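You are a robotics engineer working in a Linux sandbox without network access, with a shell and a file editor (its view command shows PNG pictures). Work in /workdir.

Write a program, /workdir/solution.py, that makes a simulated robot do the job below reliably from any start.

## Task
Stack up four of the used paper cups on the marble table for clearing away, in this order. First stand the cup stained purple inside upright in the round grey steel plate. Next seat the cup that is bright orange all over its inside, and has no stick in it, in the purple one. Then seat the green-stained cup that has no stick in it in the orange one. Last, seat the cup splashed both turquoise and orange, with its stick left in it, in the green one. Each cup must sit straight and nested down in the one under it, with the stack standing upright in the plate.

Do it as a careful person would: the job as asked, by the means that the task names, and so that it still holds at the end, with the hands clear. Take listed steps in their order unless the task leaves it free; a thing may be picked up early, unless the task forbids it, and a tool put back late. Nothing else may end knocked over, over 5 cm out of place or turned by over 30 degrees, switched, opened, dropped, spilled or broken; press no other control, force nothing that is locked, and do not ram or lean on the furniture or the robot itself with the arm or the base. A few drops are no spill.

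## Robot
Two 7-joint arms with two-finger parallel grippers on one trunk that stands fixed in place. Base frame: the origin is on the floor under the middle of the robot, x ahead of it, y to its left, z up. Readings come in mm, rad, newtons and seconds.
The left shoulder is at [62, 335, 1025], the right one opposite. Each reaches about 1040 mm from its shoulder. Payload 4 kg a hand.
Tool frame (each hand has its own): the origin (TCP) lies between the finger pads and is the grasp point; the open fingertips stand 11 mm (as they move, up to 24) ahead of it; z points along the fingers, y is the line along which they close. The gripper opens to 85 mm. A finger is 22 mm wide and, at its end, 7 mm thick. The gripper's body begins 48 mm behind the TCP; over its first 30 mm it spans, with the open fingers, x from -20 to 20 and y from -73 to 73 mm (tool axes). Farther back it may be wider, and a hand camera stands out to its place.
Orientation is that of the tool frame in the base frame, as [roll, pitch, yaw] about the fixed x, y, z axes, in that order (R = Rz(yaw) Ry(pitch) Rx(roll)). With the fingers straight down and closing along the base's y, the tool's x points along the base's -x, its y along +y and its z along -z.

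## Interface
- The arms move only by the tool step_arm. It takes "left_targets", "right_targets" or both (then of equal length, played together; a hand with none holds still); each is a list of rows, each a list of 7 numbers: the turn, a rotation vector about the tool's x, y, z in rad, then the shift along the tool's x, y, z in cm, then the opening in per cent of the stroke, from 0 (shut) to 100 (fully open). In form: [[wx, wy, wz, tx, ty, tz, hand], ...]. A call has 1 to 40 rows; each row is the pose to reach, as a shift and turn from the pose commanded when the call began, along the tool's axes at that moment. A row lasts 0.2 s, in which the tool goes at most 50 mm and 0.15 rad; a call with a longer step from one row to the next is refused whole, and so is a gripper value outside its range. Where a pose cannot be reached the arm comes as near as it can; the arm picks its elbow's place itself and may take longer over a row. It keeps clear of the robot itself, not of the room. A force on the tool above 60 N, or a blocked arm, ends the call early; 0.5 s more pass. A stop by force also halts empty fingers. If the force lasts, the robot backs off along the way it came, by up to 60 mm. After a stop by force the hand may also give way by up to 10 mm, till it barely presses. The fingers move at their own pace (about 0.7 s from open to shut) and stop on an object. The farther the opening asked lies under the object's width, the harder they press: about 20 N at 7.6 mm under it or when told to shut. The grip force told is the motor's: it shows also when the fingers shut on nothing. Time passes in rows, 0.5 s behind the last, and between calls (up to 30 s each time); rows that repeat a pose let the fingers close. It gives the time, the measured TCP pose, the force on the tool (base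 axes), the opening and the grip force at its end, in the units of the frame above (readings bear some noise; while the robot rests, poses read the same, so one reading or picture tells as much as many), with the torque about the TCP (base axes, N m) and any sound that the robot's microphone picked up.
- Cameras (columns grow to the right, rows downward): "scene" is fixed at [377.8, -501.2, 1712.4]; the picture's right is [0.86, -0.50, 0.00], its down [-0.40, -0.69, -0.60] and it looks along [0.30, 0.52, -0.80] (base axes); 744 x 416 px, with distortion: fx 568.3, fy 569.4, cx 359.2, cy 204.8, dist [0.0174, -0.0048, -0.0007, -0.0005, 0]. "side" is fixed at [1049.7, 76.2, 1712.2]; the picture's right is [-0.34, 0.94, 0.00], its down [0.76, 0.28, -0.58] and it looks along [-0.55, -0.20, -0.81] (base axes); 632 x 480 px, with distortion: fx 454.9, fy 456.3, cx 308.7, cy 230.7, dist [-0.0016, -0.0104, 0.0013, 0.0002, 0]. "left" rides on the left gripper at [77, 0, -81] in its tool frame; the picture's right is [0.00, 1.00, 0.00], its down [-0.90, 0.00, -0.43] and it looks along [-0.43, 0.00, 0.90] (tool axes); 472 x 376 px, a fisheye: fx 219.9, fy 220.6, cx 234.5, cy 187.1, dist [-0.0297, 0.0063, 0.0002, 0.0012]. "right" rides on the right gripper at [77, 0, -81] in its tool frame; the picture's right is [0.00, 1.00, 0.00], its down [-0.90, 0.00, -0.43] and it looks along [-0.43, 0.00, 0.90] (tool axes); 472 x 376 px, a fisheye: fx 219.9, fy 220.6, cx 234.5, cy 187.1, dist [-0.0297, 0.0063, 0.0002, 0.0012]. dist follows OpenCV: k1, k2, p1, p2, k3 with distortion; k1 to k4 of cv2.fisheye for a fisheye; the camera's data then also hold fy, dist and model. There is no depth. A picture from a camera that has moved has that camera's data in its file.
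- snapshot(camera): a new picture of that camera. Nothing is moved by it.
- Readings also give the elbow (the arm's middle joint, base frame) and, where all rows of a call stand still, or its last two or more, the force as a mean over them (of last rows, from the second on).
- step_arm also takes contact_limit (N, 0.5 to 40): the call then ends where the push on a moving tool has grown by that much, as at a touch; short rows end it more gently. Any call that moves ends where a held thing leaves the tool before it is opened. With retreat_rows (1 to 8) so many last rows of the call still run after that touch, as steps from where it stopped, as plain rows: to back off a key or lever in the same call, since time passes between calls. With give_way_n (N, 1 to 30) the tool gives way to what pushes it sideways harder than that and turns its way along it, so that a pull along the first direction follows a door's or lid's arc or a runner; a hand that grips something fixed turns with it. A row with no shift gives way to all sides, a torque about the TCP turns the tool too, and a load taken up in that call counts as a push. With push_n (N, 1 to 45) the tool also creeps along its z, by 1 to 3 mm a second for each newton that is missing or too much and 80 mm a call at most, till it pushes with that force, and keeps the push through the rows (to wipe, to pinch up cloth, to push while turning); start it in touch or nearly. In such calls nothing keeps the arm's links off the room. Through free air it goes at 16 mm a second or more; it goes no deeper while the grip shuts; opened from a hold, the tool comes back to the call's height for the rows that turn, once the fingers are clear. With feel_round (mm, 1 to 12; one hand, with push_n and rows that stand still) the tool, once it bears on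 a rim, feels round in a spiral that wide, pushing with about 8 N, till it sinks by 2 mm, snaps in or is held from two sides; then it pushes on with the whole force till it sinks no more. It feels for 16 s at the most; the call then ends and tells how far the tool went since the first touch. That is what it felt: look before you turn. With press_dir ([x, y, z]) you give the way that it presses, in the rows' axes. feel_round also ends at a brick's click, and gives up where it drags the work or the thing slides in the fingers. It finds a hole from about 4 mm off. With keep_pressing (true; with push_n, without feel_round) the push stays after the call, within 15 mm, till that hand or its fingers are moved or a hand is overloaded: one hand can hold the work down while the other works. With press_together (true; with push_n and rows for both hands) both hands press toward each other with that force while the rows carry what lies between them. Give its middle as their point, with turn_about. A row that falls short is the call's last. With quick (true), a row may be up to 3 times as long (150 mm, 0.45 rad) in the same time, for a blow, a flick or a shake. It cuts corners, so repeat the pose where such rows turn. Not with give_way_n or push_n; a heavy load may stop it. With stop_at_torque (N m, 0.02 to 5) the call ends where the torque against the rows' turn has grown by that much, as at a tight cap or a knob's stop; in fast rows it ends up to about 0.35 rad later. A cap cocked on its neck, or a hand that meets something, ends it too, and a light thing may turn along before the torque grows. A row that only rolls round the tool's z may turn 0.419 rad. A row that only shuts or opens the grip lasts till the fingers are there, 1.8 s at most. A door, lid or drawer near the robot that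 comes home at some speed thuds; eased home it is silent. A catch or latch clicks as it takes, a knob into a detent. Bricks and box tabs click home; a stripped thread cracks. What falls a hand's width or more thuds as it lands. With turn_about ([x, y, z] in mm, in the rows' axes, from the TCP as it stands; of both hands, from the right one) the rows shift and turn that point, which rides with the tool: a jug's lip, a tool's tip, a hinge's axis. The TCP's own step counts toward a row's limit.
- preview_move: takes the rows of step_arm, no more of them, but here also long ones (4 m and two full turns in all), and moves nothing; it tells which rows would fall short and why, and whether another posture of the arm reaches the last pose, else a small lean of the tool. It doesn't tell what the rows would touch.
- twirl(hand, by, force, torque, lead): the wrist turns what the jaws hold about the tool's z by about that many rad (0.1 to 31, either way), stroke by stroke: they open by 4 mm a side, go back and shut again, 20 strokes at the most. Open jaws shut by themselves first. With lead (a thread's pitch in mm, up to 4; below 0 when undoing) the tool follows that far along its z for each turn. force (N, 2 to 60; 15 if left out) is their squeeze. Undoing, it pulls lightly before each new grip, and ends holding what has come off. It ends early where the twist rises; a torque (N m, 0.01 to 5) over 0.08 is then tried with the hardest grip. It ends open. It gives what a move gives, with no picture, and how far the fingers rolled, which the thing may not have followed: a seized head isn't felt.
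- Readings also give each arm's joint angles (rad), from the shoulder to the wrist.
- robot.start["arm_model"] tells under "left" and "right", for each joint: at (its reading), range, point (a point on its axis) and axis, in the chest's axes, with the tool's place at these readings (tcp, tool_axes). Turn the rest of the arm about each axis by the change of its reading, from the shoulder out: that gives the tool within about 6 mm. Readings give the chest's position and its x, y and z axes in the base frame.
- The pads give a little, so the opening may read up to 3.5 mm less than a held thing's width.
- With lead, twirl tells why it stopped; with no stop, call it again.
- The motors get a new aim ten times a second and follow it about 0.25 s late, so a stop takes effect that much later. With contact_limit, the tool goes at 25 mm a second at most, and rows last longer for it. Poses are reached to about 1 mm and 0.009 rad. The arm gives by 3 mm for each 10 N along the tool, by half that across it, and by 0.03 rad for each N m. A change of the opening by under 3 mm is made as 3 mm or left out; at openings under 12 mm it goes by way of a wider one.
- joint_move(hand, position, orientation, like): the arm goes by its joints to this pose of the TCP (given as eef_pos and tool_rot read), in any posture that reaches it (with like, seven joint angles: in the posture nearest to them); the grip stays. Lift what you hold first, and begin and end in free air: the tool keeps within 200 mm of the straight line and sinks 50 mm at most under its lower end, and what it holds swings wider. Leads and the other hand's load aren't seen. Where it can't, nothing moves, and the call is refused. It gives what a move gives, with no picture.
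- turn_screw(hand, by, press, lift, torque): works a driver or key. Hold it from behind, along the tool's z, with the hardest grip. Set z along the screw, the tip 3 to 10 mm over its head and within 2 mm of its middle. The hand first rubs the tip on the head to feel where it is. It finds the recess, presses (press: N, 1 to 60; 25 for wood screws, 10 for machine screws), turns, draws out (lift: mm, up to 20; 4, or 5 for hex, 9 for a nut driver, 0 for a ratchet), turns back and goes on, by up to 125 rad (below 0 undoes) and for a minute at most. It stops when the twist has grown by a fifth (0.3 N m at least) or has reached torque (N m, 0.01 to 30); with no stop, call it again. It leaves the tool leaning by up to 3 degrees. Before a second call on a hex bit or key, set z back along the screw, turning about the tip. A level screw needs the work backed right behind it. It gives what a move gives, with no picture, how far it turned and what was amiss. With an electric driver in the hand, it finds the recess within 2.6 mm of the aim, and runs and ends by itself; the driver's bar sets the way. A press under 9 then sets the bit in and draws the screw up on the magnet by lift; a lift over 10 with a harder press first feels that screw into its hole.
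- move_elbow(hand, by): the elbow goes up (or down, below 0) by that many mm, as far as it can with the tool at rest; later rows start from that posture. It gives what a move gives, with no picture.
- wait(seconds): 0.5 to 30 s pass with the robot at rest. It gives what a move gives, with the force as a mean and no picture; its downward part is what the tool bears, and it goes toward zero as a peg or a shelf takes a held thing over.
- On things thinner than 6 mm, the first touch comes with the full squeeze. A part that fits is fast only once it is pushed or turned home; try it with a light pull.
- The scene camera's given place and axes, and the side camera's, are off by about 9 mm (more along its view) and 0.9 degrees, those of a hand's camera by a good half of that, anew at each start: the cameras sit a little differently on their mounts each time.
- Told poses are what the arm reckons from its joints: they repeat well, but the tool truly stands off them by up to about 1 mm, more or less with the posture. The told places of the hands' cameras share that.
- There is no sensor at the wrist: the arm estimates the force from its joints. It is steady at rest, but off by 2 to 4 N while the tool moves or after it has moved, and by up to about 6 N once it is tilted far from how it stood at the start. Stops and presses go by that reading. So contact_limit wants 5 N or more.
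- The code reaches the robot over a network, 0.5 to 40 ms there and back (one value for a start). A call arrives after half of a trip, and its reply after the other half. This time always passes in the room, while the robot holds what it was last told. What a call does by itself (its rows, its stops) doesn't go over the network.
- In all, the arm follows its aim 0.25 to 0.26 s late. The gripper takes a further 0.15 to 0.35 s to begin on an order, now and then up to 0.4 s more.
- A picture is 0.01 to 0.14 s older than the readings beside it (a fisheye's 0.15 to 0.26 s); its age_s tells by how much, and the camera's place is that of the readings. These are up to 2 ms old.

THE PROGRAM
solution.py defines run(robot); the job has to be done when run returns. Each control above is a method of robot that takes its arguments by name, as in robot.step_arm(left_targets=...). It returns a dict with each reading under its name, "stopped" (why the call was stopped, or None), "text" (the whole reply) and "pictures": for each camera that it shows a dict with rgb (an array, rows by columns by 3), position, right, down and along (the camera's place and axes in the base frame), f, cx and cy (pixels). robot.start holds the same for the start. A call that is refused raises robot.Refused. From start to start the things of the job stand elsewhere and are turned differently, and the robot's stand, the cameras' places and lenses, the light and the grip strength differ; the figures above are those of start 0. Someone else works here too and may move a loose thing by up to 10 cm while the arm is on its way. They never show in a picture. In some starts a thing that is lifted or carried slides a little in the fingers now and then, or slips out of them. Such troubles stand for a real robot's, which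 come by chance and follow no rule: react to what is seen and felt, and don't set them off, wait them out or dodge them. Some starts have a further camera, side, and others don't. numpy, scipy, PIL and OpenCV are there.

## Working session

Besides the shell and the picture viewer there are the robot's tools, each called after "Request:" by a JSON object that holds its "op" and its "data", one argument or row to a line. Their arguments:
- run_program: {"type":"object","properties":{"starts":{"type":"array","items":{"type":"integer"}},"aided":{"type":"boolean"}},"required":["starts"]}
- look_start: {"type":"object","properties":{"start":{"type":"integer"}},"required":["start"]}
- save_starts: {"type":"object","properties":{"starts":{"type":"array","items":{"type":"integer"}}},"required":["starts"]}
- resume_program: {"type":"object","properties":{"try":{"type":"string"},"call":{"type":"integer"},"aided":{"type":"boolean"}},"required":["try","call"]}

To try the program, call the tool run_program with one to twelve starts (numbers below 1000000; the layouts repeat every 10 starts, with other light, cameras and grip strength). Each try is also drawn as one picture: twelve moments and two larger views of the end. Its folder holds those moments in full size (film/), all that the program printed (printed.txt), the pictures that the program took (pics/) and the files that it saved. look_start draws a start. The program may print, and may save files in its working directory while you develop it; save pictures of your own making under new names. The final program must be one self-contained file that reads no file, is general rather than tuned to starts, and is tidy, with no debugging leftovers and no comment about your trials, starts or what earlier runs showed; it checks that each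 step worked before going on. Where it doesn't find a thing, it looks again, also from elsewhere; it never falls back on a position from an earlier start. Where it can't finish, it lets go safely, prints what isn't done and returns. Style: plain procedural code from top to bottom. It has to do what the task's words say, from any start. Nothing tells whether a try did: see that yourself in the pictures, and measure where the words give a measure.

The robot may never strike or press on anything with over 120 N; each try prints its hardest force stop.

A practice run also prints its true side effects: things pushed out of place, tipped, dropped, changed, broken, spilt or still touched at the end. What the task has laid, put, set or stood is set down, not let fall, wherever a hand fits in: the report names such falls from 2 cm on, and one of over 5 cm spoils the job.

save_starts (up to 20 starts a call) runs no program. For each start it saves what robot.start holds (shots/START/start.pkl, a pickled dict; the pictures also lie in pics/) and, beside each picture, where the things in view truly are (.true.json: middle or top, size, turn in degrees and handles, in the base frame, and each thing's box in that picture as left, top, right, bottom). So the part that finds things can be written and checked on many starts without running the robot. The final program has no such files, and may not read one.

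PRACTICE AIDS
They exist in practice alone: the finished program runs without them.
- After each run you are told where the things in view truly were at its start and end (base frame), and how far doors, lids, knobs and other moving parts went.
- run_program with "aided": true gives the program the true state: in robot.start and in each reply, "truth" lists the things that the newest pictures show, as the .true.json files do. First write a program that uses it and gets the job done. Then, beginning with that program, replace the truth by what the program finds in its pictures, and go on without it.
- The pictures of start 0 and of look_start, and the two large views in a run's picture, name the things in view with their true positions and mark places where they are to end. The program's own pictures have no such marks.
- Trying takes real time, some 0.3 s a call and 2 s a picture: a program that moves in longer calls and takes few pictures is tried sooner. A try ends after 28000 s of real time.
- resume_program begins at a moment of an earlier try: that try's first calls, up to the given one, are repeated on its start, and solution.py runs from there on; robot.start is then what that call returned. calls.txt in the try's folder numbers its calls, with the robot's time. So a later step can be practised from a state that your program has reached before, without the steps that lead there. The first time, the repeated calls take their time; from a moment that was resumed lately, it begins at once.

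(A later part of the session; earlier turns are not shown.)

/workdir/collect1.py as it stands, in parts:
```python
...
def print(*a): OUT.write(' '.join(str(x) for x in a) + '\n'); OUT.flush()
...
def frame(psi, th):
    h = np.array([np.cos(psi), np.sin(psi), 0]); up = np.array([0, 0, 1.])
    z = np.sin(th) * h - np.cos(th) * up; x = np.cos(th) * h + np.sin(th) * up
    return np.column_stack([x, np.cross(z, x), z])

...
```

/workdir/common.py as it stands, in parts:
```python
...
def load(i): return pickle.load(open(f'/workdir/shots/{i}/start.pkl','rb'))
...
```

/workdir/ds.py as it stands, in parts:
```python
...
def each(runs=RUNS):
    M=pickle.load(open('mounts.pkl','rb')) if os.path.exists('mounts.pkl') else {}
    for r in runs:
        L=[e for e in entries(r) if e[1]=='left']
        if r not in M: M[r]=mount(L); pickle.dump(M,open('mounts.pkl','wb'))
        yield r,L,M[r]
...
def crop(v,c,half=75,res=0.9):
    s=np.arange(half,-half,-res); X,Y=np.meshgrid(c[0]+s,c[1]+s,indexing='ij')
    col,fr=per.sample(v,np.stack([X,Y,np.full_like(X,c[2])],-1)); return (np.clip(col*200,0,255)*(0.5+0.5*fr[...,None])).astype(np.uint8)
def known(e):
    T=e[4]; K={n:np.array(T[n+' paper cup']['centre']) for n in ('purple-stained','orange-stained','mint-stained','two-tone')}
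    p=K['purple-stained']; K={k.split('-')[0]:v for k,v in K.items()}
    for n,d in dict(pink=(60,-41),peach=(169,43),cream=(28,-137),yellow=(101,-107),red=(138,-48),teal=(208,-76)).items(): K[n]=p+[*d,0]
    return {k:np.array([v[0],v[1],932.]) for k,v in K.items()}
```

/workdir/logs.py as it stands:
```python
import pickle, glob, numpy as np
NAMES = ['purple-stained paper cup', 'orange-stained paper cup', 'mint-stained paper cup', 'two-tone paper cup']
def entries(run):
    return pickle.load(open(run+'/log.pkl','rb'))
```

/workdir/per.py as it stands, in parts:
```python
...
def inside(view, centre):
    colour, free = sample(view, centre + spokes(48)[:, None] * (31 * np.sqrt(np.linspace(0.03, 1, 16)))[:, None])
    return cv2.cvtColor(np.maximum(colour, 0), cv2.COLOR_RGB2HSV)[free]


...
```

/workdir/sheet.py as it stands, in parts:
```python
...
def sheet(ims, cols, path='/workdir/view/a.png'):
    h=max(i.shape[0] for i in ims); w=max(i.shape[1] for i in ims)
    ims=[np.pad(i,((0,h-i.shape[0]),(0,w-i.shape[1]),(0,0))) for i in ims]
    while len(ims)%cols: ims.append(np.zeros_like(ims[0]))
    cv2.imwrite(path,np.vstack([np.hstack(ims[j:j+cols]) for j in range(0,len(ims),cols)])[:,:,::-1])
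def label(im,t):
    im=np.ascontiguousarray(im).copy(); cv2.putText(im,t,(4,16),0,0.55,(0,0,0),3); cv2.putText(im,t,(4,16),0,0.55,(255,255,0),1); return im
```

```bash
cd /workdir && python - <<'E'
from ds import *; from common import load
np.set_printoptions(linewidth=200,precision=2,suppress=True)
for r,L,m in each(SURV): print(r[9:],[np.array(e[3]['left_joint angles']) for e in L[::2]])
s=load(0); print([j['range'] for j in s['arm_model']['left']['joints']] if 'joints' in s['arm_model']['left'] else s['arm_model']['left'])
print(np.array([load(i)['left_eef_pos']+load(i)['right_eef_pos'] for i in range(10)]).round())
print(s.keys())
J=np.array([e[3]['left_joint angles'] for r,L,m in each() for e in L]); print(J.min(0),J.max(0))
E
```

```text
start24 [array([ 0.71,  0.12,  0.35,  1.5 , -0.06,  1.08,  0.05]), array([ 0.65,  0.84,  0.21,  0.5 , -0.2 ,  1.16,  0.07])]
start25 [array([ 0.7 ,  0.12,  0.34,  1.5 , -0.06,  1.08,  0.04]), array([ 0.65,  0.83,  0.2 ,  0.51, -0.2 ,  1.16,  0.07])]
start26 [array([ 0.69,  0.12,  0.33,  1.5 , -0.06,  1.08,  0.05]), array([ 0.65,  0.84,  0.2 ,  0.51, -0.19,  1.16,  0.07])]
start27 [array([ 0.7 ,  0.13,  0.35,  1.49, -0.06,  1.08,  0.05]), array([ 0.65,  0.84,  0.21,  0.5 , -0.21,  1.17,  0.07])]
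start28 [array([ 0.69,  0.12,  0.33,  1.5 , -0.06,  1.07,  0.04]), array([ 0.65,  0.83,  0.2 ,  0.52, -0.2 ,  1.16,  0.07])]
start29 [array([ 0.7 ,  0.13,  0.34,  1.49, -0.06,  1.08,  0.04]), array([ 0.65,  0.84,  0.2 ,  0.5 , -0.2 ,  1.17,  0.07])]
start30 [array([ 0.71,  0.12,  0.36,  1.49, -0.07,  1.09,  0.05]), array([ 0.66,  0.83,  0.21,  0.52, -0.21,  1.15,  0.07])]
start31 [array([ 0.68,  0.12,  0.31,  1.5 , -0.06,  1.07,  0.04]), array([ 0.65,  0.83,  0.18,  0.52, -0.18,  1.15,  0.07])]
start32 [array([ 0.66,  0.12,  0.29,  1.49, -0.05,  1.09,  0.03]), array([ 0.66,  0.83,  0.23,  0.52, -0.22,  1.16,  0.07])]
start33 [array([ 0.71,  0.12,  0.35,  1.49, -0.06,  1.08,  0.04]), array([ 0.66,  0.84,  0.21,  0.51, -0.2 ,  1.16,  0.07])]
{'at': [0.3468, 0.40055, -0.37333, 1.13115, 0.14224, 1.6345, 2.45707], 'range': [[-3.05433, 3.05433], [-2.19911, 2.19911], [-3.05433, 3.05433], [0.03491, 2.53073], [-3.05433, 3.05433], [-2.04204, 2.04204], [-3.05433, 3.05433]], 'point': [[60.0, 330.0, -128.4], [61.8, 335.1, 0.0], [141.1, 313.2, 193.7], [214.3, 280.4, 388.4], [371.5, 144.2, 402.5], [453.3, 77.3, 409.2], [453.1, 77.1, 241.8]], 'axis': [[0.0, 0.0, -1.0], [0.3398, 0.9405, 0.0], [0.3667, -0.1325, 0.9208], [0.6323, 0.7616, -0.1422], [0.7736, -0.6305, 0.0634], [0.6318, 0.7752, -0.0007], [-0.0006, -0.0004, -1.0]], 'slides': [False, False, False, False, False, False, False], 'tcp': [453.0, 77.0, 99.7], 'tool_axes': [[-1.0, -0.0007, 0.0006], [-0.0007, 1.0, -0.0004], [-0.0006, -0.0004, -1.0]]}
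[[ 453.   77. 1124.  300. -228. 1229.]
 [ 422.  182. 1124.  340. -161. 1179.]
 [ 356.  124. 1148.  333. -175. 1211.]
 [ 362.  103. 1147.  323. -193. 1221.]
 [ 439.  139. 1124.  310. -213. 1220.]
 [ 358.  115. 1204.  316. -204. 1210.]
 [ 359.  112. 1158.  418. -192. 1152.]
 [ 440.  133. 1124.  396. -233. 1180.]
 [ 351.  135. 1164.  351. -135. 1205.]
 [ 352.  130. 1209.  422. -183. 1149.]]
dict_keys(['stopped', 'text', 'time_s', 'left_eef_pos', 'left_tool_rot', 'left_wrist_force', 'left_wrist_torque', 'left_opening', 'left_grasp_force', 'left_joint angles', 'left_elbow', 'right_eef_pos', 'right_tool_rot', 'right_wrist_force', 'right_wrist_torque', 'right_opening', 'right_grasp_force', 'right_joint angles', 'right_elbow', 'chest position', 'chest axes', 'pictures', 'arm_model'])
[ 0.33 -0.27  0.23  0.02 -1.64  0.41 -0.34] [1.43 1.29 1.96 2.08 0.36 1.69 1.09]
```

Create /workdir/main.py:
```python
"""Nest four used paper cups in the steel plate, with the left hand and its camera.

Lengths are in mm, angles in rad and forces in N. A cup's place is the middle of its rim.
"""
import cv2
import numpy as np
from scipy.ndimage import maximum_filter
from scipy.optimize import least_squares
from scipy.spatial.transform import Rotation

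UP = np.array([0.0, 0.0, 1.0])

# The cups and the plate. The height of the rims is only a first guess and is measured.
RIM, FOOT, TALL, DEEP = 36.0, 23.0, 82.0, 76.0
PLATE, PLATE_TALL = 84.0, 18.0
RIM_LEVEL_GUESS = 932.0
NESTED_LEAST, NESTED_SNUG, NESTED_MOST = 19.0, 33.0, 40.0

# The cups in their order. stains: shares of purple, red, orange, bare paper, green and pale turquoise inside.
CUPS = [dict(name='purple cup', stains=[0.72, 0.07, 0.01, 0.19, 0.00, 0.01], stick=None),
        dict(name='orange cup', stains=[0.00, 0.02, 0.90, 0.08, 0.00, 0.00], stick=False),
        dict(name='green cup', stains=[0.00, 0.00, 0.00, 0.38, 0.61, 0.01], stick=False),
        dict(name='turquoise and orange cup', stains=[0.00, 0.02, 0.55, 0.31, 0.00, 0.12], stick=True)]

# The arm: its shoulder, how far the wrist gets from it, and how far the wrist lies behind the TCP.
SHOULDER, REACH, WRIST = np.array([62.0, 335.0, 1025.0]), 705.0, 310.0
OPEN, GRIP_ABOVE_RIM = 85.0, 2.0
RIGHT_HAND_REST = np.array([300.0, -430.0, 1230.0])
LOOKOUTS = np.array([[520, 130, 1150], [520, -130, 1150], [720, -130, 1130], [720, 130, 1130]], float)
MORE_LOOKOUTS = np.array([[700, 340, 1150], [460, 340, 1180], [420, 20, 1180], [560, -280, 1130]], float)

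# The open hand as boxes in the tool frame: middle and half size.
HAND_BOXES = np.array([[0, 49, -9, 11, 7, 21], [0, -49, -9, 11, 7, 21], [0, 50, -52, 20, 23, 26], [0, -50, -52, 20, 23, 26],
                       [0, 0, -63, 20, 40, 15], [-7, 0, -140, 51, 45, 60]], float)

# The hand camera's nominal mount, and straight edges of one half of the open hand, in the tool frame.
MOUNT_PLACE = np.array([77.0, 0.0, -82.0])
MOUNT_AXES = np.array([[0.0, 1.0, 0.0], [-0.9026, 0.0, -0.4305], [-0.4305, 0.0, 0.9026]])
HAND_EDGES = np.array([[9.47, -47.32, 10.51, 9.72, -43.12, 9.95], [1.23, -42.15, 12.40, -8.37, -41.96, 10.89],
                       [-10.81, -42.14, 2.84, -11.55, -42.42, -26.84], [5.78, -56.23, -24.58, 6.12, -55.51, -1.41],
                       [24.06, -46.24, -29.19, -6.83, -35.86, -38.74], [8.74, -16.86, -46.05, 8.97, -13.86, -46.18],
                       [9.12, -10.43, -45.68, 9.05, 1.20, -48.58], [6.61, -22.99, -51.60, 6.55, -19.97, -49.19]])


# ---------------------------------------------------------------- geometry

def unit(vectors):
    return vectors / np.maximum(np.linalg.norm(vectors, axis=-1, keepdims=True), 1e-9)


def turn(rotvec):
    return Rotation.from_rotvec(rotvec).as_matrix()


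def spokes(count):
    angle = np.arange(count) * 2 * np.pi / count
    return np.stack([np.cos(angle), np.sin(angle), 0 * angle], -1)


def apart(a, b):
    """The level distance between two points."""
    return float(np.linalg.norm((a - b)[:2]))


def at_height(point, z):
    return np.array([point[0], point[1], z])


def lean_of(axis):
    return float(np.arccos(np.clip(axis[2], -1, 1)))


# ---------------------------------------------------------------- the hand camera

def mounted(picture, mount, tcp=np.zeros(3), axes=np.eye(3)):
    """The camera's place and lens, with the mount's shift and turn taken into account."""
    return dict(pos=tcp + axes @ (MOUNT_PLACE + mount[:3]), axes=turn(mount[3:6]) @ MOUNT_AXES @ axes.T,
                focal=np.array([picture['f'], picture['fy']]), centre=np.array([picture['cx'], picture['cy']]),
                dist=picture['dist'])


def project(view, points):
    x, y, z = np.moveaxis((points - view['pos']) @ view['axes'].T, -1, 0)
    r = np.maximum(np.hypot(x, y), 1e-9)
    t, k = np.arctan2(r, z), view['dist']
    scale = t * (1 + t * t * (k[0] + t * t * (k[1] + t * t * (k[2] + t * t * k[3])))) / r
    return np.stack([x * scale, y * scale], -1) * view['focal'] + view['centre']


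def pick(image, pixels):
    grid = pixels.reshape(-1, pixels.shape[-2], 2).astype(np.float32)
    values = cv2.remap(image, grid[..., 0], grid[..., 1], cv2.INTER_LINEAR)
    return values.reshape(pixels.shape[:-1] + image.shape[2:])


def sample(view, points):
    """The colours seen at these points, and whether the view of each is free."""
    pixels = project(view, points)
    return pick(view['img'], pixels), pick(view['free'], pixels) > 0.99


def calibrate(pictures):
    """Find how the camera truly sits on the hand, from the outline of the open fingers in its pictures."""
    lens = pictures[0]
    grey = np.max([cv2.cvtColor(p['rgb'], cv2.COLOR_RGB2GRAY) for p in pictures], 0).astype(np.float32)
    share = np.linspace(0, 1, 6)[:, None, None]
    points = (HAND_EDGES[:, :3] * (1 - share) + HAND_EDGES[:, 3:] * share).reshape(-1, 3)
    along = np.tile(unit(HAND_EDGES[:, 3:] - HAND_EDGES[:, :3]), (6, 1))
    points, along = np.vstack([points, points * [1, -1, 1]]), np.vstack([along, along * [-1, 1, -1]])

    def outline(mount):
        pixels = project(mounted(lens, mount), points)
        tangent = unit(project(mounted(lens, mount), points + 0.5 * along) - pixels)
        return pixels, tangent[:, ::-1] * [1, -1]

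    normal = outline(np.zeros(7))[1]
    shifts = np.mgrid[-18:18.1:1.5, -18:18.1:1.5, -15:21.1:1.5].reshape(3, -1).T
    pixels = project(mounted(lens, np.zeros(7)), points - shifts[:, None])
    soft = cv2.GaussianBlur(grey, (0, 0), 1.2)
    contrast = np.clip(pick(soft, pixels + 2 * normal) - pick(soft, pixels - 2 * normal), -30, 60)
    mount = np.append(shifts[contrast.sum(1).argmax()], np.zeros(4))
    spread = np.array([5, 5, 5, 0.006, 0.006, 0.006, 0.4])
    for span in (4, 3, 2, 2):
        pixels, normal = outline(mount)
        steps = np.arange(-span, span + 0.01, 0.25)
        across = pixels[:, None] + steps[:, None] * normal[:, None]
        rise = pick(grey, across + 0.75 * normal[:, None]) - pick(grey, across - 0.75 * normal[:, None])
        peak = np.maximum(rise - 0.5 * rise.max(1, keepdims=True), 0)
        edge = pixels + normal * (peak @ steps / (peak.sum(1) + 1e-9))[:, None]
        weight = np.clip(rise.max(1) / 25, 0, 1) / 0.3
        mount = least_squares(lambda m: np.append(weight * (np.sum((outline(m)[0] - edge) * normal, 1) + m[6]), m / spread),
                              mount, loss='soft_l1', x_scale=spread).x
    return mount


def balance(rgb):
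    """Scale the colours so that the marble reads as white."""
    img = rgb.astype(np.float32)
    top, low = img.max(2), img.min(2)
    marble = (top > 100) & (top - low < 0.22 * top)
    if marble.sum() < 500:
        return img / 220
    unclipped = marble & (top < 248)
    tones = img[unclipped if unclipped.sum() > 500 else marble]
    cast = np.median(tones / tones.mean(1, keepdims=True), 0)
    return img / (cast * np.percentile(img[marble].mean(1), 60)).astype(np.float32)


def hide(view, points):
    hull = cv2.convexHull(np.round(project(view, points)).astype(np.int32))
    cv2.fillConvexPoly(view['free'], hull, 0)
    cv2.polylines(view['free'], [hull], True, 0, 3)


def without_cups(view, *centres):
    """The same view with the cups at these places masked out."""
    view = dict(view, free=view['free'].copy())
    for centre in centres:
        hide(view, centre + np.vstack([spokes(24) * (RIM + 3), spokes(24) * (FOOT + 3) - TALL * UP]))
    return view


def make_view(mount, picture, tcp, axes, opening):
    """A picture with its camera's true place and a mask that leaves out the hand itself."""
    height, width = picture['rgb'].shape[:2]
    view = dict(mounted(picture, mount, tcp, axes), img=balance(picture['rgb']), free=np.zeros((height, width), np.float32),
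                tcp=tcp, tool=axes)
    cv2.circle(view['free'], (width // 2, height // 2), width // 2 - 6, 1, -1)
    view['free'][[0, -1]] = 0
    pad = opening / 2
    for half, corners in ((11, [(pad, 12), (pad + 7, 12), (pad + 13, -25), (pad, -28)]),
                          (14, [(pad, -27), (pad + 26, -25), (62, -75), (16, -75)]),
                          (13, [(-22, -48), (22, -48), (40, -75), (-40, -75)])):
        for side in (-1, 1):
            hide(view, tcp + np.array([[x, side * y, z] for x in (-half, half) for y, z in corners]) @ axes.T)
    return view


# ---------------------------------------------------------------- finding the cups and the plate

def saturation(colour):
    return (colour.max(-1) - colour.min(-1)) / (colour.max(-1) + 0.12)


def ring_map(view, z, radius, cell):
    """For a grid of level points: how well a circle round each follows edges, and how much of it is tinted."""
    reach = 1.3 * (view['pos'][2] - z) + radius
    steps = np.arange(-reach, reach, cell)
    x, y = np.meshgrid(view['pos'][0] + steps, view['pos'][1] + steps)
    points = np.stack([x, y, np.full_like(x, z)], -1)
    colour, free = sample(view, points)
    free = cv2.erode(free.astype(np.float32), np.ones((3, 3)))
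    gx, gy = cv2.Sobel(colour, -1, 1, 0) / 4, cv2.Sobel(colour, -1, 0, 1) / 4
    energy = np.sum(gx * gx + gy * gy, -1) + 0.01
    half = int(radius / cell) + 4
    ky, kx = np.mgrid[-half:half + 1, -half:half + 1] * cell
    r, angle = np.hypot(kx, ky), np.arctan2(ky, kx)
    band, disc = np.exp(-0.5 * ((r - radius) / 2.5) ** 2), 1.0 * (r < radius - 4)
    band, disc = band / band.sum(), disc / disc.sum()

    def gathered(values, kernel):
        return cv2.filter2D((values * free).astype(np.float32), -1, kernel)

    ring = (gathered(np.sum(gx * gx - gy * gy, -1) / energy, band * np.cos(2 * angle))
            + gathered(2 * np.sum(gx * gy, -1) / energy, band * np.sin(2 * angle)))
    tinted = gathered(saturation(colour) > 0.2, disc) / np.maximum(gathered(1, disc), 0.4)
    return points, ring / np.maximum(gathered(1, band), 0.7), tinted


def peaks(points, score, least, count):
    rows, columns = np.nonzero((score == maximum_filter(score, 9)) & (score > least))
    order = np.argsort(-score[rows, columns])[:count]
    return [(points[row, column], score[row, column]) for row, column in zip(rows[order], columns[order])]


def best_ring(gain, stiffness):
    """The smooth closed path through a table of spokes by radii that collects the most gain."""
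    count, size = gain.shape
    jump = stiffness * (np.arange(size)[:, None] - np.arange(size)) ** 2
    total, trail = np.zeros(size), []
    for i in range(2 * count):
        options = total[None] - jump
        trail.append(options.argmax(1))
        total = options.max(1) + gain[i % count]
    path = [int(total.argmax())]
    for back in trail[:0:-1]:
        path.append(back[path[-1]])
    return np.roll(path[::-1][count // 2:count // 2 + count], count // 2)


def fit_rim(view, guess):
    """Fit a circle to the outer edge of the rim near this guess. None if no rim is there."""
    centre, radius, out = np.array(guess, float), RIM, spokes(90)
    for span in (7, 4):
        radii = radius + np.arange(-span - 4, span + 1.6, 0.4)
        colour, free = sample(view, centre + out[:, None] * radii[:, None])
        tint = np.minimum(saturation(colour) / 0.22, 1)
        step = colour[:, 4:] - colour[:, :-4]
        edge = np.tanh(np.linalg.norm(step, axis=-1) / 0.25) + 1.2 * np.clip(tint[:, :-4] - tint[:, 4:], 0, 0.7)
        lip = np.tanh(np.maximum(step.mean(-1), 0) / 0.12)
        seen = free[:, 4:] & free[:, :-4]
        gain = (edge[:, 6:] + 0.8 * lip[:, :-6]) * (seen[:, 6:] & seen[:, :-6])
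        radii = radii[8:-2]
        index = best_ring(gain - 0.004 * (radii - radius) ** 2, 0.06)
        points = (centre + out * radii[index, None])[:, :2]
        weight = np.clip(gain[np.arange(90), index] / 0.8, 0, 1)
        found = least_squares(lambda c: np.append(weight * (np.linalg.norm(points - c[:2], axis=1) - c[2]), 0.5 * (c[2] - RIM)),
                              [centre[0], centre[1], radius], loss='soft_l1', f_scale=2.0).x
        centre[:2], radius = found[:2], found[2]
    on_circle = np.abs(np.linalg.norm(points - centre[:2], axis=1) - radius) < 3.2
    visible = sample(view, centre + out * radius)[1].mean()
    if np.mean(weight * on_circle) < 0.6 * max(visible, 0.5) or abs(radius - RIM) > 5:
        return None
    return dict(centre=centre, radius=radius, visible=visible, ray=centre - view['pos'],
                stains=stain_shares(view, centre), sticks=stick_signs(view, centre))


def stain_shares(view, centre):
    """The shares of the colours inside a rim, in the order used in CUPS."""
    colour, free = sample(view, centre + spokes(48)[:, None] * 31 * np.sqrt(np.linspace(0.03, 1, 16))[:, None])
    hue, strength, _ = cv2.cvtColor(colour, cv2.COLOR_RGB2HSV)[free].T
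    hue = (hue + 140) % 360 - 140

    def between(*degrees):
        return np.interp(hue, degrees, [0, 1, 1, 0])

    tinted, warm, vivid = (np.interp(strength, ramp, [0, 1]) for ramp in ([0.08, 0.16], [0.2, 0.35], [0.5, 0.62]))
    orange = between(5, 10, 17, 23) * vivid
    shares = np.sum([between(-140, -120, -25, -10) * tinted, between(-25, -10, 5, 10) * warm, orange,
                     between(5, 10, 45, 70) * warm - orange, between(45, 70, 190, 220) * tinted], 1) / max(len(hue), 1)
    return np.append(shares, 1 - shares.sum())


def stick_signs(view, centre):
    """For 48 places round a rim: how plainly a narrow strip crosses it there, from 0 to 1."""
    out = spokes(48)
    slant = np.radians(np.arange(-60, 61, 12))[:, None]
    along = out[:, None] * np.cos(slant) + np.cross(UP, out)[:, None] * np.sin(slant)
    line = (centre + (RIM - 2) * out)[:, None, None] + along[:, :, None] * np.arange(-20, 21, 4.0)[:, None]
    colour, free = sample(view, line[..., None, :] + np.cross(UP, along)[:, :, None, None] * np.array([[-8.0], [0], [8.0]]))
    ridge = np.sum((colour[..., 1, :] - colour[..., 0, :]) * (colour[..., 1, :] - colour[..., 2, :]), -1)
    return np.tanh(np.sqrt(np.maximum(ridge, 0)) * free.all(-1) / 0.2).mean(-1).max(-1)


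def find_rims(view, z):
    points, ring, tinted = ring_map(view, z, RIM - 1, 2.0)
    rims = []
    for guess, _ in peaks(points, ring * tinted ** 2, 0.12, 20):
        if all(apart(guess, rim['centre']) > 55 for rim in rims):
            rims += filter(None, [fit_rim(view, guess)])
    return rims


def same_rims(views, z):
    """The rims in these views, grouped by cup."""
    groups = []
    for view in views:
        for rim in find_rims(view, z):
            group = next((g for g in groups if apart(g[0]['centre'], rim['centre']) < 30), None)
            if group:
                group.append(rim)
            else:
                groups.append([rim])
    return groups


def rim_level(groups, z):
    """The height at which the lines of sight to each cup meet."""
    rises = []
    for group in groups:
        whole = [rim for rim in group if rim['visible'] > 0.9]
        if len(whole) > 1:
            places = np.array([rim['centre'][:2] for rim in whole])
            slopes = np.array([rim['ray'][:2] / rim['ray'][2] for rim in whole])
            slopes -= slopes.mean(0)
            rises.append(-np.sum(slopes * places) / (np.sum(slopes * slopes) + 1e-9))
    return z + float(np.median(rises)) if rises else z


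def merged(group):
    """One cup from several sightings of its rim; whole ones from straight above count the most."""
    weights = [rim['visible'] ** 6 * unit(rim['ray'])[2] ** 8 for rim in group]
    return {key: np.average([rim[key] for rim in group], 0, weights) for key in ('centre', 'stains', 'sticks')}


def stain_mismatch(cup, kind):
    return float(np.abs(cup['stains'] - kind['stains']) @ [1, 1, 1, 0.5, 1, 3])


def mismatch(cup, kind):
    """How unlike the wanted kind this cup is, by its stains and by its stick."""
    stick = cup['sticks'].max()
    wrong_stick = {None: 0, False: stick - 0.5, True: 0.7 - stick}[kind['stick']]
    return stain_mismatch(cup, kind) + 2 * max(wrong_stick, 0)


def looks_like(cup, kind):
    return stain_mismatch(cup, kind) < 0.8 and kind is min(CUPS, key=lambda other: mismatch(cup, other))


def find_plate(views, z):
    """The middle of the round grey plate, or None."""
    best, best_merit = None, 0.3
    for view in views:
        points, ring, _ = ring_map(view, z, PLATE, 3.0)
        for centre, score in peaks(points, ring, 0.1, 8):
            colour, free = sample(view, centre + spokes(60)[:, None] * PLATE * np.array([[0.4], [0.55], [0.7], [0.85], [1.15]]))
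            light, inner, outer = colour.mean(-1), free[:, :4], free[:, 4]
            if inner.mean() > 0.15 and outer.mean() > 0.3:
                tone = np.median(light[:, :4][inner])
                grey = (saturation(colour) < 0.2) & (np.abs(light - tone) < 0.2) & (0.2 < tone < 0.75)
                merit = score * (grey[:, :4][inner].mean() * np.mean(light[outer, 4] > tone + 0.08)) ** 2
                if merit > best_merit:
                    best, best_merit = centre, merit
    return best


def skin_marks(view, log_img, points):
    """The steps in brightness and tint along and round a cup's inside."""
    tones = pick(log_img, project(view, points))
    light = tones.mean(-1, keepdims=True)
    tones = np.concatenate([light, 2 * (tones - light)], -1)
    steps = [tones[:, 2:] - tones[:, :-2], (np.roll(tones, 1, 0) - np.roll(tones, -1, 0))[:, 1:-1]]
    return np.tanh(np.stack(steps, -1) / 0.08)


def track_cup(hold, view):
    """The place and axis of the cup in the fingers, by matching its inside with the view taken as it was gripped."""
    first, centre = hold['view'], hold['centre']
    depth = np.append(np.linspace(0, DEEP, 24), np.full(12, DEEP))
    radius = np.append(np.linspace(RIM - 1, FOOT - 1, 24), np.linspace(FOOT - 2.5, 4, 12))
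    skin = spokes(96)[:, None] * radius[:, None] - depth[:, None] * UP
    free = sample(first, centre + skin)[1][:, 1:-1]
    carried = view['tool'] @ first['tool'].T
    spread, slide = np.array([4, 4, 4, 0.15, 0.15, 0.1]), hold['slide']

    def placed(slide, points):
        return view['tcp'] + (centre - first['tcp'] + slide[:3] + points @ turn(slide[3:]).T) @ carried.T

    def misfit(slide):
        return np.append((skin_marks(view, now, placed(slide, skin))[free] - wanted).ravel() / 0.25, slide / spread)

    def slopes(slide):
        return np.stack([(misfit(slide + d) - misfit(slide - d)) / (2 * d.sum()) for d in np.diag(spread / 10)], 1)

    for blur in (3, 1.2):
        before, now = (cv2.GaussianBlur(np.log(v['img'] + 0.08), (0, 0), blur) for v in (first, view))
        wanted = skin_marks(first, before, centre + skin)[free]
        slide = least_squares(misfit, slide, slopes, loss='cauchy', x_scale=spread, max_nfev=25).x
    match = np.corrcoef(skin_marks(view, now, placed(slide, skin))[free].ravel(), wanted.ravel())[0, 1]
    if not match > 0.3:
        return None
    hold['slide'] = slide
    return placed(slide, np.zeros(3)), carried @ turn(slide[3:]) @ UP


# ---------------------------------------------------------------- moving

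def tool_pose(rig, hand='left'):
    read = rig['read']
    return np.array(read[hand + '_eef_pos']), Rotation.from_euler('xyz', read[hand + '_tool_rot']).as_matrix()


def tool_axes(heading, tilt):
    """Fingers that close level and point down, tilted toward the heading, with the camera on the upper side."""
    ahead = np.array([np.cos(heading), np.sin(heading), 0.0])
    x, z = np.cos(tilt) * ahead + np.sin(tilt) * UP, np.sin(tilt) * ahead - np.cos(tilt) * UP
    return np.column_stack([x, np.cross(z, x), z])


def bearing(point):
    return float(np.arctan2(point[1] - SHOULDER[1], point[0] - SHOULDER[0]))


def stretch(point, axes):
    return float(np.linalg.norm(point - WRIST * axes[:, 2] - SHOULDER))


def least_tilt(point, heading):
    return next((t for t in np.arange(0.45, 1.1, 0.02) if stretch(point, tool_axes(heading, t)) < REACH), 1.1)


def facing(point):
    return tool_axes(bearing(point), least_tilt(point, bearing(point)))


def move(rig, point, axes=None, step=30.0, hand='left', **options):
    """Go straight to this pose, in rows of the given length, and come to rest. Tell whether it was reached."""
    start, start_axes = tool_pose(rig, hand)
    axes = start_axes if axes is None else axes
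    shift, spin = start_axes.T @ (point - start), Rotation.from_matrix(start_axes.T @ axes).as_rotvec()
    count = int(min(max(np.linalg.norm(shift) / step, np.linalg.norm(spin) / 0.1) + 1, 38))
    shares = np.append(np.arange(1, count + 1) / count, [1, 1])
    rows = [np.concatenate([spin * share, shift * share / 10, [rig['opening'] * 100 / OPEN]]).tolist() for share in shares]
    rig['read'] = rig['robot'].step_arm(**{hand + '_targets': rows}, **options)
    end, end_axes = tool_pose(rig, hand)
    return (not rig['read']['stopped'] and np.linalg.norm(end - point) < 6
            and Rotation.from_matrix(end_axes.T @ axes).magnitude() < 0.05)


def rise(rig, z):
    """Go straight up to this height, unless the hand is there already."""
    tcp = tool_pose(rig)[0]
    return tcp[2] > z - 3 or move(rig, at_height(tcp, z), step=20)


def set_fingers(rig, opening):
    rig['opening'] = opening
    rig['read'] = rig['robot'].step_arm(left_targets=[[0, 0, 0, 0, 0, 0, opening * 100 / OPEN]] * 2)


def close_gently(rig):
    """Close in small steps until the pads press lightly, since a full squeeze would crush a paper cup."""
    for opening in np.arange(2 * RIM + 2, 2 * RIM - 15, -3.2):
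        set_fingers(rig, float(opening))
        if rig['read']['left_grasp_force'] > 1:
            rig['read'] = rig['robot'].wait(seconds=0.5)
        if rig['read']['left_grasp_force'] > 5.5:
            return True
    return False


def holding(rig):
    return rig['opening'] < OPEN and rig['read']['left_grasp_force'] > 1


def shoot(rig):
    return (rig['robot'].snapshot(camera='left')['pictures']['left'], *tool_pose(rig), rig['read']['left_opening'])


def look(rig):
    return make_view(rig['mount'], *shoot(rig))


def travel_height(rig):
    """The TCP's height at which a held cup clears the other cups, their sticks and the stack."""
    return max([rig['level'] + 45] + [top[2] + 18 for top in rig['stack']]) + TALL + GRIP_ABOVE_RIM


def obstacles(rig, own, with_stack):
    """Points on the rims of the other cups and where their sticks may stand, and on the cup's own stick."""
    points = [np.zeros((1, 3))]
    for cup in rig['cups']:
        if cup is not own:
            points.append(cup['centre'] + spokes(24) * RIM)
            if cup['sticks'].max() > 0.55:
                points.append(cup['centre'] + spokes(24) * (RIM + 12) + 25 * UP)
    if with_stack:
        points += [top + spokes(24) * RIM for top in rig['stack']]
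    return np.vstack(points)


def choose_heading(point, top, points, tilt=None):
    """The heading and tilt that keep the hand at this point farthest from the obstacles, and within reach up to top."""
    options = []
    for swing in np.radians(np.arange(-60, 61, 5)):
        heading, high = bearing(point) + swing, at_height(point, top)
        lean = tilt or least_tilt(high, heading)
        local = (points - point) @ tool_axes(heading, lean)
        gap = np.linalg.norm(np.maximum(np.abs(local[:, None] - HAND_BOXES[:, :3]) - HAND_BOXES[:, 3:], 0), axis=-1).min()
        beyond = max(stretch(high, tool_axes(heading, lean)) - REACH, 0)
        options.append((min(gap, 18) - 8 * abs(swing) - 15 * lean - 2 * beyond, heading, lean))
    return max(options)[1:]


# ---------------------------------------------------------------- the steps of the job

def take_stock(rig, views):
    """Find the cups on the table and the plate in these views, and tell which cup is which."""
    views = [without_cups(view, *rig['stack']) for view in views]
    rig['cups'] = [merged(group) for group in same_rims(views, rig['level'])]
    for kind in CUPS[len(rig['stack']):]:
        likely = [cup for cup in rig['cups'] if looks_like(cup, kind) and mismatch(cup, kind) < 0.8]
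        if likely:
            min(likely, key=lambda cup: mismatch(cup, kind))['kind'] = kind
    plate = find_plate(views, rig['level'] - TALL + PLATE_TALL)
    rig['plate'] = rig['plate'] if plate is None else plate
    return rig['plate'] is not None and all(cup_of(rig, kind) for kind in CUPS[len(rig['stack']):])


def cup_of(rig, kind):
    return next((cup for cup in rig['cups'] if cup.get('kind') is kind), None)


def visit(rig, lookouts):
    shots = []
    for point in lookouts:
        rise(rig, min(travel_height(rig), point[2]))
        move(rig, point, facing(point), step=40)
        shots.append(shoot(rig))
    return shots


def survey(rig):
    """Look over the table, and from further places if something is missing."""
    shots = visit(rig, LOOKOUTS)
    if rig['mount'] is None:
        rig['mount'] = calibrate([shot[0] for shot in shots])
        for _ in range(2):
            groups = same_rims([make_view(rig['mount'], *shot) for shot in shots], rig['level'])
            rig['level'] = rim_level(groups, rig['level'])
    views = [make_view(rig['mount'], *shot) for shot in shots]
    if not take_stock(rig, views):
        take_stock(rig, views + [make_view(rig['mount'], *shot) for shot in visit(rig, MORE_LOOKOUTS)])


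def find_again(rig, view, cup):
    """Bring the cup's place up to date from this view, also if it has been moved. Tell whether it was seen."""
    others = [other['centre'] for other in rig['cups'] if other is not cup] + rig['stack']
    rims = [rim for rim in find_rims(view, rig['level'])
            if looks_like(rim, cup['kind']) and rim['visible'] > 0.5 and apart(rim['centre'], cup['centre']) < 160
            and all(apart(rim['centre'], other) > 30 for other in others)]
    if rims:
        rim = min(rims, key=lambda rim: apart(rim['centre'], cup['centre']))
        cup.update(centre=rim['centre'], sticks=rim['sticks'] if cup['kind']['stick'] else cup['sticks'])
    return bool(rims)


def grip_axes(rig, cup):
    """How to hold the hand for this cup, with a tilt that also reaches over the plate."""
    points = obstacles(rig, cup, True)
    if cup['kind']['stick']:
        stick = spokes(48)[cup['sticks'].argmax()]
        points = np.vstack([points, cup['centre'] + [RIM * stick, (RIM + 6) * stick + 13 * UP, (RIM + 12) * stick + 26 * UP]])
    top = travel_height(rig)
    heading, tilt = choose_heading(cup['centre'] + GRIP_ABOVE_RIM * UP, top, points)
    return heading, max(tilt, least_tilt(at_height(rig['plate'], top), bearing(rig['plate'])))


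def reach_for(rig, cup):
    """Bring the open fingers down round the cup's rim, looking at it again at every stage. Give the hand's tilt."""
    stage, aimed = 0, None
    for _ in range(14):
        if stage == 0:
            heading, tilt = grip_axes(rig, cup)
            rise(rig, travel_height(rig))
        aimed = cup['centre']
        point = at_height(aimed, [travel_height(rig), aimed[2] + 36, aimed[2] + GRIP_ABOVE_RIM][stage])
        pace = [dict(step=40), dict(step=20), dict(step=5, contact_limit=8)][stage]
        arrived = move(rig, point, tool_axes(heading, tilt), **pace)
        if not find_again(rig, look(rig), cup):
            if stage == 0:
                return None
            stage = 0
        elif apart(cup['centre'], aimed) > [20, 12, 12][stage] or (stage == 2 and not arrived):
            stage = 0
        elif stage == 2:
            return tilt
        elif stage == 0 or apart(cup['centre'], tool_pose(rig)[0]) < 3:
            stage += 1
    return None


def grip_cup(rig, centre, kind):
    """Close on the cup between the fingers and note how it stands in them."""
    if close_gently(rig):
        view = look(rig)
        rim = fit_rim(view, centre)
        if rim and looks_like(rim, kind) and apart(rim['centre'], view['tcp']) < 9:
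            return dict(view=view, centre=rim['centre'], slide=np.zeros(6))
    set_fingers(rig, OPEN)
    return None


def lift_cup(rig, cup):
    """Lift the cup, first drawing it out from under the sticks of any cup that stands close by."""
    tcp = tool_pose(rig)[0]
    others = np.array([other['centre'] for other in rig['cups'] if other is not cup] + rig['stack'] + [np.zeros(3)])
    if min(apart(other, tcp) for other in others) < 2 * RIM + 25:
        away = max(spokes(36) * 24, key=lambda shift: min(apart(other, tcp + shift) for other in others))
        move(rig, tcp + 4 * UP, step=4)
        if holding(rig):
            move(rig, tcp + 6 * UP + away, step=8)
    if holding(rig):
        rise(rig, travel_height(rig))
    return holding(rig)


def find_seat(rig, view):
    """Bring the place of the plate and of the stack's top up to date from this view. Tell whether the seat was seen."""
    plate = find_plate([without_cups(view, *rig['stack'])], rig['plate'][2])
    if plate is not None and apart(plate, rig['plate']) < 160:
        rig['plate'] = plate
    if not rig['stack']:
        return rig['plate'] is plate
    top, kind = rig['stack'][-1], CUPS[len(rig['stack']) - 1]
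    rims = [rim['centre'] for rim in find_rims(view, top[2]) if looks_like(rim, kind) and apart(rim['centre'], rig['plate']) < 130]
    if rims:
        seen = min(rims, key=lambda centre: apart(centre, top))
        if apart(seen, top) > 5:
            rig['stack'] = [at_height(seen, place[2]) for place in rig['stack']]
    return bool(rims)


def seat_place(rig):
    """Where the held cup's rim would be if it went as deep as it possibly can."""
    return rig['stack'][-1] + NESTED_LEAST * UP if rig['stack'] else at_height(rig['plate'], rig['level'])


def carry_to_seat(rig, cup, hold, tilt):
    """Stop short of the seat, where the camera sees it past the cup. Give the pose that seats the cup upright."""
    for short in (95, 95, 125, 70, 125):
        seat, top = seat_place(rig), travel_height(rig)
        heading, _ = choose_heading(seat, top, obstacles(rig, cup, False), tilt)
        move(rig, at_height(seat, top) - short * tool_axes(heading, 0)[:, 0], tool_axes(heading, tilt), step=25)
        if not holding(rig):
            return None
        view = look(rig)
        centre, axis = track_cup(hold, view) or (view['tcp'] - GRIP_ABOVE_RIM * UP, UP)
        if find_seat(rig, without_cups(view, centre)) and apart(seat_place(rig), seat) < 25:
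            for share in (1, 0.5, 0):
                upright = turn(share * np.cross(axis, UP))
                middle = upright @ (centre - axis * TALL / 2 - view['tcp'])
                point = seat_place(rig) - UP * TALL / 2 - middle
                if share == 0 or stretch(point + 70 * UP, upright @ view['tool']) < REACH + 18:
                    return point, upright @ view['tool']
    return None


def lower_cup(rig, hold, point, axes):
    """Lower the cup into its seat until it bears. Give its place and axis if it got there."""
    seat = seat_place(rig)
    move(rig, at_height(point, tool_pose(rig)[0][2]), axes, step=20)
    if holding(rig):
        move(rig, point + (TALL - NESTED_LEAST + 10) * UP, axes, step=15)
    if holding(rig):
        move(rig, point, axes, step=4, contact_limit=8)
    if not holding(rig):
        return None
    view = look(rig)
    centre, axis = track_cup(hold, view) or (view['tcp'] - GRIP_ABOVE_RIM * UP, UP)
    plate = find_plate([without_cups(view, centre, *rig['stack'])], rig['plate'][2])
    plate_moved = plate is not None and 30 < apart(plate, rig['plate']) < 130
    allowed = NESTED_MOST - NESTED_LEAST if rig['stack'] else 10
    return None if plate_moved or centre[2] - seat[2] > allowed else (centre, axis)


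def let_go(rig, hold, seated):
    """Open the fingers, and give the place and axis at which the cup comes to rest."""
    set_fingers(rig, OPEN)
    return track_cup(hold, look(rig)) or seated


def ease_in(rig, kind, centre, axis):
    """Take a cup that has stuck part way by its rim again, ease it out a little, twist it and press it home."""
    for twist in (0.35, -0.35):
        if not rig['stack'] or (centre[2] - rig['stack'][-1][2] < NESTED_SNUG and lean_of(axis) < 0.1):
            break
        move(rig, centre + GRIP_ABOVE_RIM * UP, step=5)
        hold = grip_cup(rig, centre, kind)
        if hold is None:
            break
        tcp, axes = tool_pose(rig)
        axes = turn(twist * UP) @ turn(np.cross(axis, UP)) @ axes
        move(rig, tcp + 10 * UP, axes, step=3)
        move(rig, at_height(tcp, seat_place(rig)[2] + GRIP_ABOVE_RIM), axes, step=3, contact_limit=8)
        centre, axis = let_go(rig, hold, (centre, axis))
    return centre, axis


def check_top(rig, kind, centre):
    """Rise clear of the cup and see that it stands on top, in the plate. If so, count it to the stack."""
    rise(rig, centre[2] + 75)
    view = look(rig)
    rims = [rim for rim in find_rims(view, centre[2]) if stain_mismatch(rim, kind) < 0.8 and apart(rim['centre'], centre) < 15]
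    if not rims:
        return False
    top = rims[0]['centre']
    plate = find_plate([without_cups(view, top)], rig['plate'][2])
    if plate is not None and apart(plate, rig['plate']) < 130:
        rig['plate'] = plate
    if apart(top, rig['plate']) > PLATE - FOOT - 5:
        return False
    rig['stack'] = [at_height(top, place[2]) for place in rig['stack']] + [top]
    return True


def put_back(rig, hold):
    """Stand a cup that can't be seated back where it was taken from."""
    if holding(rig):
        tcp, axes = hold['view']['tcp'], hold['view']['tool']
        rise(rig, travel_height(rig))
        move(rig, at_height(tcp, travel_height(rig)), axes, step=25)
        move(rig, tcp - 2 * UP, axes, step=4, contact_limit=8)
    set_fingers(rig, OPEN)


def stack_cup(rig, kind):
    """One attempt at fetching this cup and seating it. Tell whether it now tops the stack."""
    cup = cup_of(rig, kind)
    tilt = reach_for(rig, cup) if cup else None
    if tilt is None:
        survey(rig)
        return False
    hold = grip_cup(rig, cup['centre'], kind)
    if hold is None:
        return False
    seated = None
    for _ in range(3):
        pose = carry_to_seat(rig, cup, hold, tilt) if lift_cup(rig, cup) else None
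        seated = lower_cup(rig, hold, *pose) if pose else None
        if seated or not pose:
            break
    if seated is None:
        put_back(rig, hold)
        return False
    centre, _ = ease_in(rig, kind, *let_go(rig, hold, seated))
    if not check_top(rig, kind, centre):
        return False
    rig['cups'] = [other for other in rig['cups'] if other is not cup]
    return True


def run(robot):
    rig = dict(robot=robot, read=robot.start, opening=OPEN, mount=None, level=RIM_LEVEL_GUESS, cups=[], plate=None, stack=[])
    move(rig, RIGHT_HAND_REST, hand='right')
    angles = Rotation.from_matrix(facing(LOOKOUTS[0])).as_euler('xyz')
    rig['read'] = robot.joint_move(hand='left', position=LOOKOUTS[0].tolist(), orientation=angles.tolist())
    survey(rig)
    for kind in CUPS:
        if rig['plate'] is None or not any(stack_cup(rig, kind) for _ in range(6)):
            break
    rise(rig, travel_height(rig))
    left = [kind['name'] for kind in CUPS[len(rig['stack']):]]
    print('Not stacked: ' + ', '.join(left) + '.' if left else 'All four cups are nested in the plate.')
```

```text
New file created successfully at /workdir/main.py
```

```bash
cd /workdir && cat > tsurv.py <<'E'
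import sys, time, collections
from ds import *
import main as M
np.set_printoptions(linewidth=200,precision=1,suppress=True)
for r in SURV:
    L=entries(r); t=time.time()
    shots=[(e[2]['pictures']['left'],*pose(e),e[3]['left_opening']) for e in L]
    rig=dict(mount=M.calibrate([s[0] for s in shots]),level=float(sys.argv[1]),cups=[],plate=None,stack=[])
    views=[M.make_view(rig['mount'],*s) for s in shots]; lv=[]
    for _ in range(2): rig['level']=M.rim_level(M.same_rims(views,rig['level']),rig['level']); lv.append(rig['level'])
    ok=M.take_stock(rig,views); K=known(L[0]); out=[]
    for kind,n in zip(M.CUPS,('purple','orange','mint','two')):
        c=M.cup_of(rig,kind); ms=sorted(M.mismatch(x,kind) for x in rig['cups'])
        out.append('%s %.1f (%.2f/%.2f)'%(n[:3],M.apart(c['centre'],K[n]),ms[0],ms[1]) if c else 'MISSING')
        if c: h,tl=M.grip_axes(rig,c); out[-1]+=' h%+.0f t%.0f'%(np.degrees(h-M.bearing(c['centre'])),np.degrees(tl))
    print(r[9:],ok,np.array(lv),len(rig['cups']),*out,'plate %.1f'%M.apart(rig['plate'],np.array(L[0][4]['steel plate']['centre'])),'%.1fs'%(time.time()-t))
E
python tsurv.py 932; python tsurv.py 912 | cut -c1-60
```

```text
start24 True [930.7 930.6] 13 pur 0.6 (0.11/1.21) h+10 t33 ora 2.8 (0.09/1.38) h+0 t29 min 0.7 (0.12/0.95) h+10 t26 two 1.9 (0.18/0.91) h+0 t26 plate 1.2 5.2s
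start25 True [931.1 931. ] 15 pur 0.2 (0.10/1.21) h+0 t28 ora 1.2 (0.05/1.60) h+0 t28 min 0.4 (0.11/1.03) h+5 t26 two 0.7 (0.18/1.12) h+0 t26 plate 2.7 5.1s
start26 True [929. 929.] 13 pur 1.3 (0.13/1.22) h+0 t35 ora 1.6 (0.11/1.60) h+0 t36 min 0.7 (0.12/1.11) h+0 t26 two 0.4 (0.37/1.13) h+0 t26 plate 1.7 4.4s
start27 True [931.2 931.4] 12 pur 0.8 (0.10/1.21) h+0 t28 ora 3.3 (0.05/1.62) h+5 t33 min 1.1 (0.03/1.06) h+0 t26 two 3.5 (0.19/1.18) h+0 t26 plate 1.2 5.1s
start28 True [930.6 930.8] 10 pur 1.1 (0.08/1.22) h+0 t32 ora 1.6 (0.05/1.56) h+0 t28 min 1.5 (0.02/1.13) h+0 t26 two 5.9 (0.20/0.98) h+0 t26 plate 2.7 4.8s
start29 True [929.6 929.6] 15 pur 1.0 (0.09/1.22) h+0 t32 ora 0.8 (0.09/1.54) h+0 t26 min 2.1 (0.09/0.96) h+0 t26 two 2.0 (0.22/1.08) h+0 t26 plate 1.8 4.5s
start30 True [930.3 930.3] 13 pur 1.1 (0.04/1.20) h+15 t41 ora 1.4 (0.03/1.41) h+0 t40 min 1.4 (0.15/0.92) h+0 t29 two 0.5 (0.53/1.13) h+0 t28 plate 0.8 4.2s
start31 True [931.2 931.2] 15 pur 2.0 (0.04/1.21) h+0 t26 ora 1.2 (0.10/1.62) h+10 t26 min 0.9 (0.18/1.12) h-5 t26 two 2.9 (0.11/0.61) h+20 t26 plate 0.9 4.4s
start32 True [930.9 931.1] 14 pur 0.4 (0.02/1.22) h+0 t26 ora 3.0 (0.13/1.52) h+0 t26 min 0.8 (0.08/1.10) h+5 t26 two 1.5 (0.08/1.06) h+0 t26 plate 7.2 4.5s
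start33 True [931.3 931.2] 12 pur 1.6 (0.04/1.22) h+0 t26 ora 0.8 (0.11/1.50) h+0 t29 min 1.1 (0.04/0.94) h+0 t26 two 1.7 (0.11/1.07) h+0 t26 plate 6.3 4.1s
start24 True [930.6 930.7] 13 pur 0.6 (0.11/1.21) h+10 t33 o
start25 True [931. 931.] 15 pur 0.2 (0.10/1.21) h+0 t28 ora 
start26 True [929.1 928.9] 14 pur 1.3 (0.13/1.22) h+0 t35 or
start27 True [931.5 931.3] 12 pur 0.8 (0.10/1.21) h+0 t28 or
start28 True [930.7 930.7] 10 pur 1.0 (0.08/1.22) h+0 t32 or
start29 True [929.3 929.7] 15 pur 1.0 (0.09/1.22) h+0 t32 or
start30 True [930.3 930.3] 13 pur 1.1 (0.04/1.20) h+15 t41 o
start31 True [931.1 931.2] 15 pur 2.0 (0.04/1.21) h+0 t26 or
start32 True [930.9 931.2] 13 pur 0.4 (0.02/1.22) h+0 t26 or
start33 True [931.4 931.2] 14 pur 1.6 (0.04/1.22) h+0 t26 or
```

```bash
cd /workdir && sed -i 's/OPEN, GRIP_ABOVE_RIM = 85.0, 2.0/OPEN, GRIP_ABOVE_RIM = 85.0, 4.0/' main.py && python - <<'E'
from ds import *; from sheet import *; import cv2
import main as M
np.set_printoptions(linewidth=200,precision=2,suppress=True)
ims=[]
for r in SURV:
    L=entries(r)
    shots=[(e[2]['pictures']['left'],*pose(e),e[3]['left_opening']) for e in L]
    m=M.calibrate([s[0] for s in shots]); views=[M.make_view(m,*s) for s in shots]; K=known(L[0])
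    for g in M.same_rims(views,931):
        c=M.merged(g)
        if min(M.apart(c['centre'],k) for k in K.values())>20:
            v=[v for v in views if np.allclose(g[0]['centre']-g[0]['ray'],v['pos'])][0]
            im=crop(v,c['centre'],75,1.0); cv2.circle(im,(75,75),int(g[0]['radius']),(0,255,0),1)
            ims.append(label(im,'%s n%d v%.1f %d,%d'%(r[14:],len(g),g[0]['visible'],*(c['centre'][:2]/10))))
sheet(ims,11)
E
```

```text
(no output)
```

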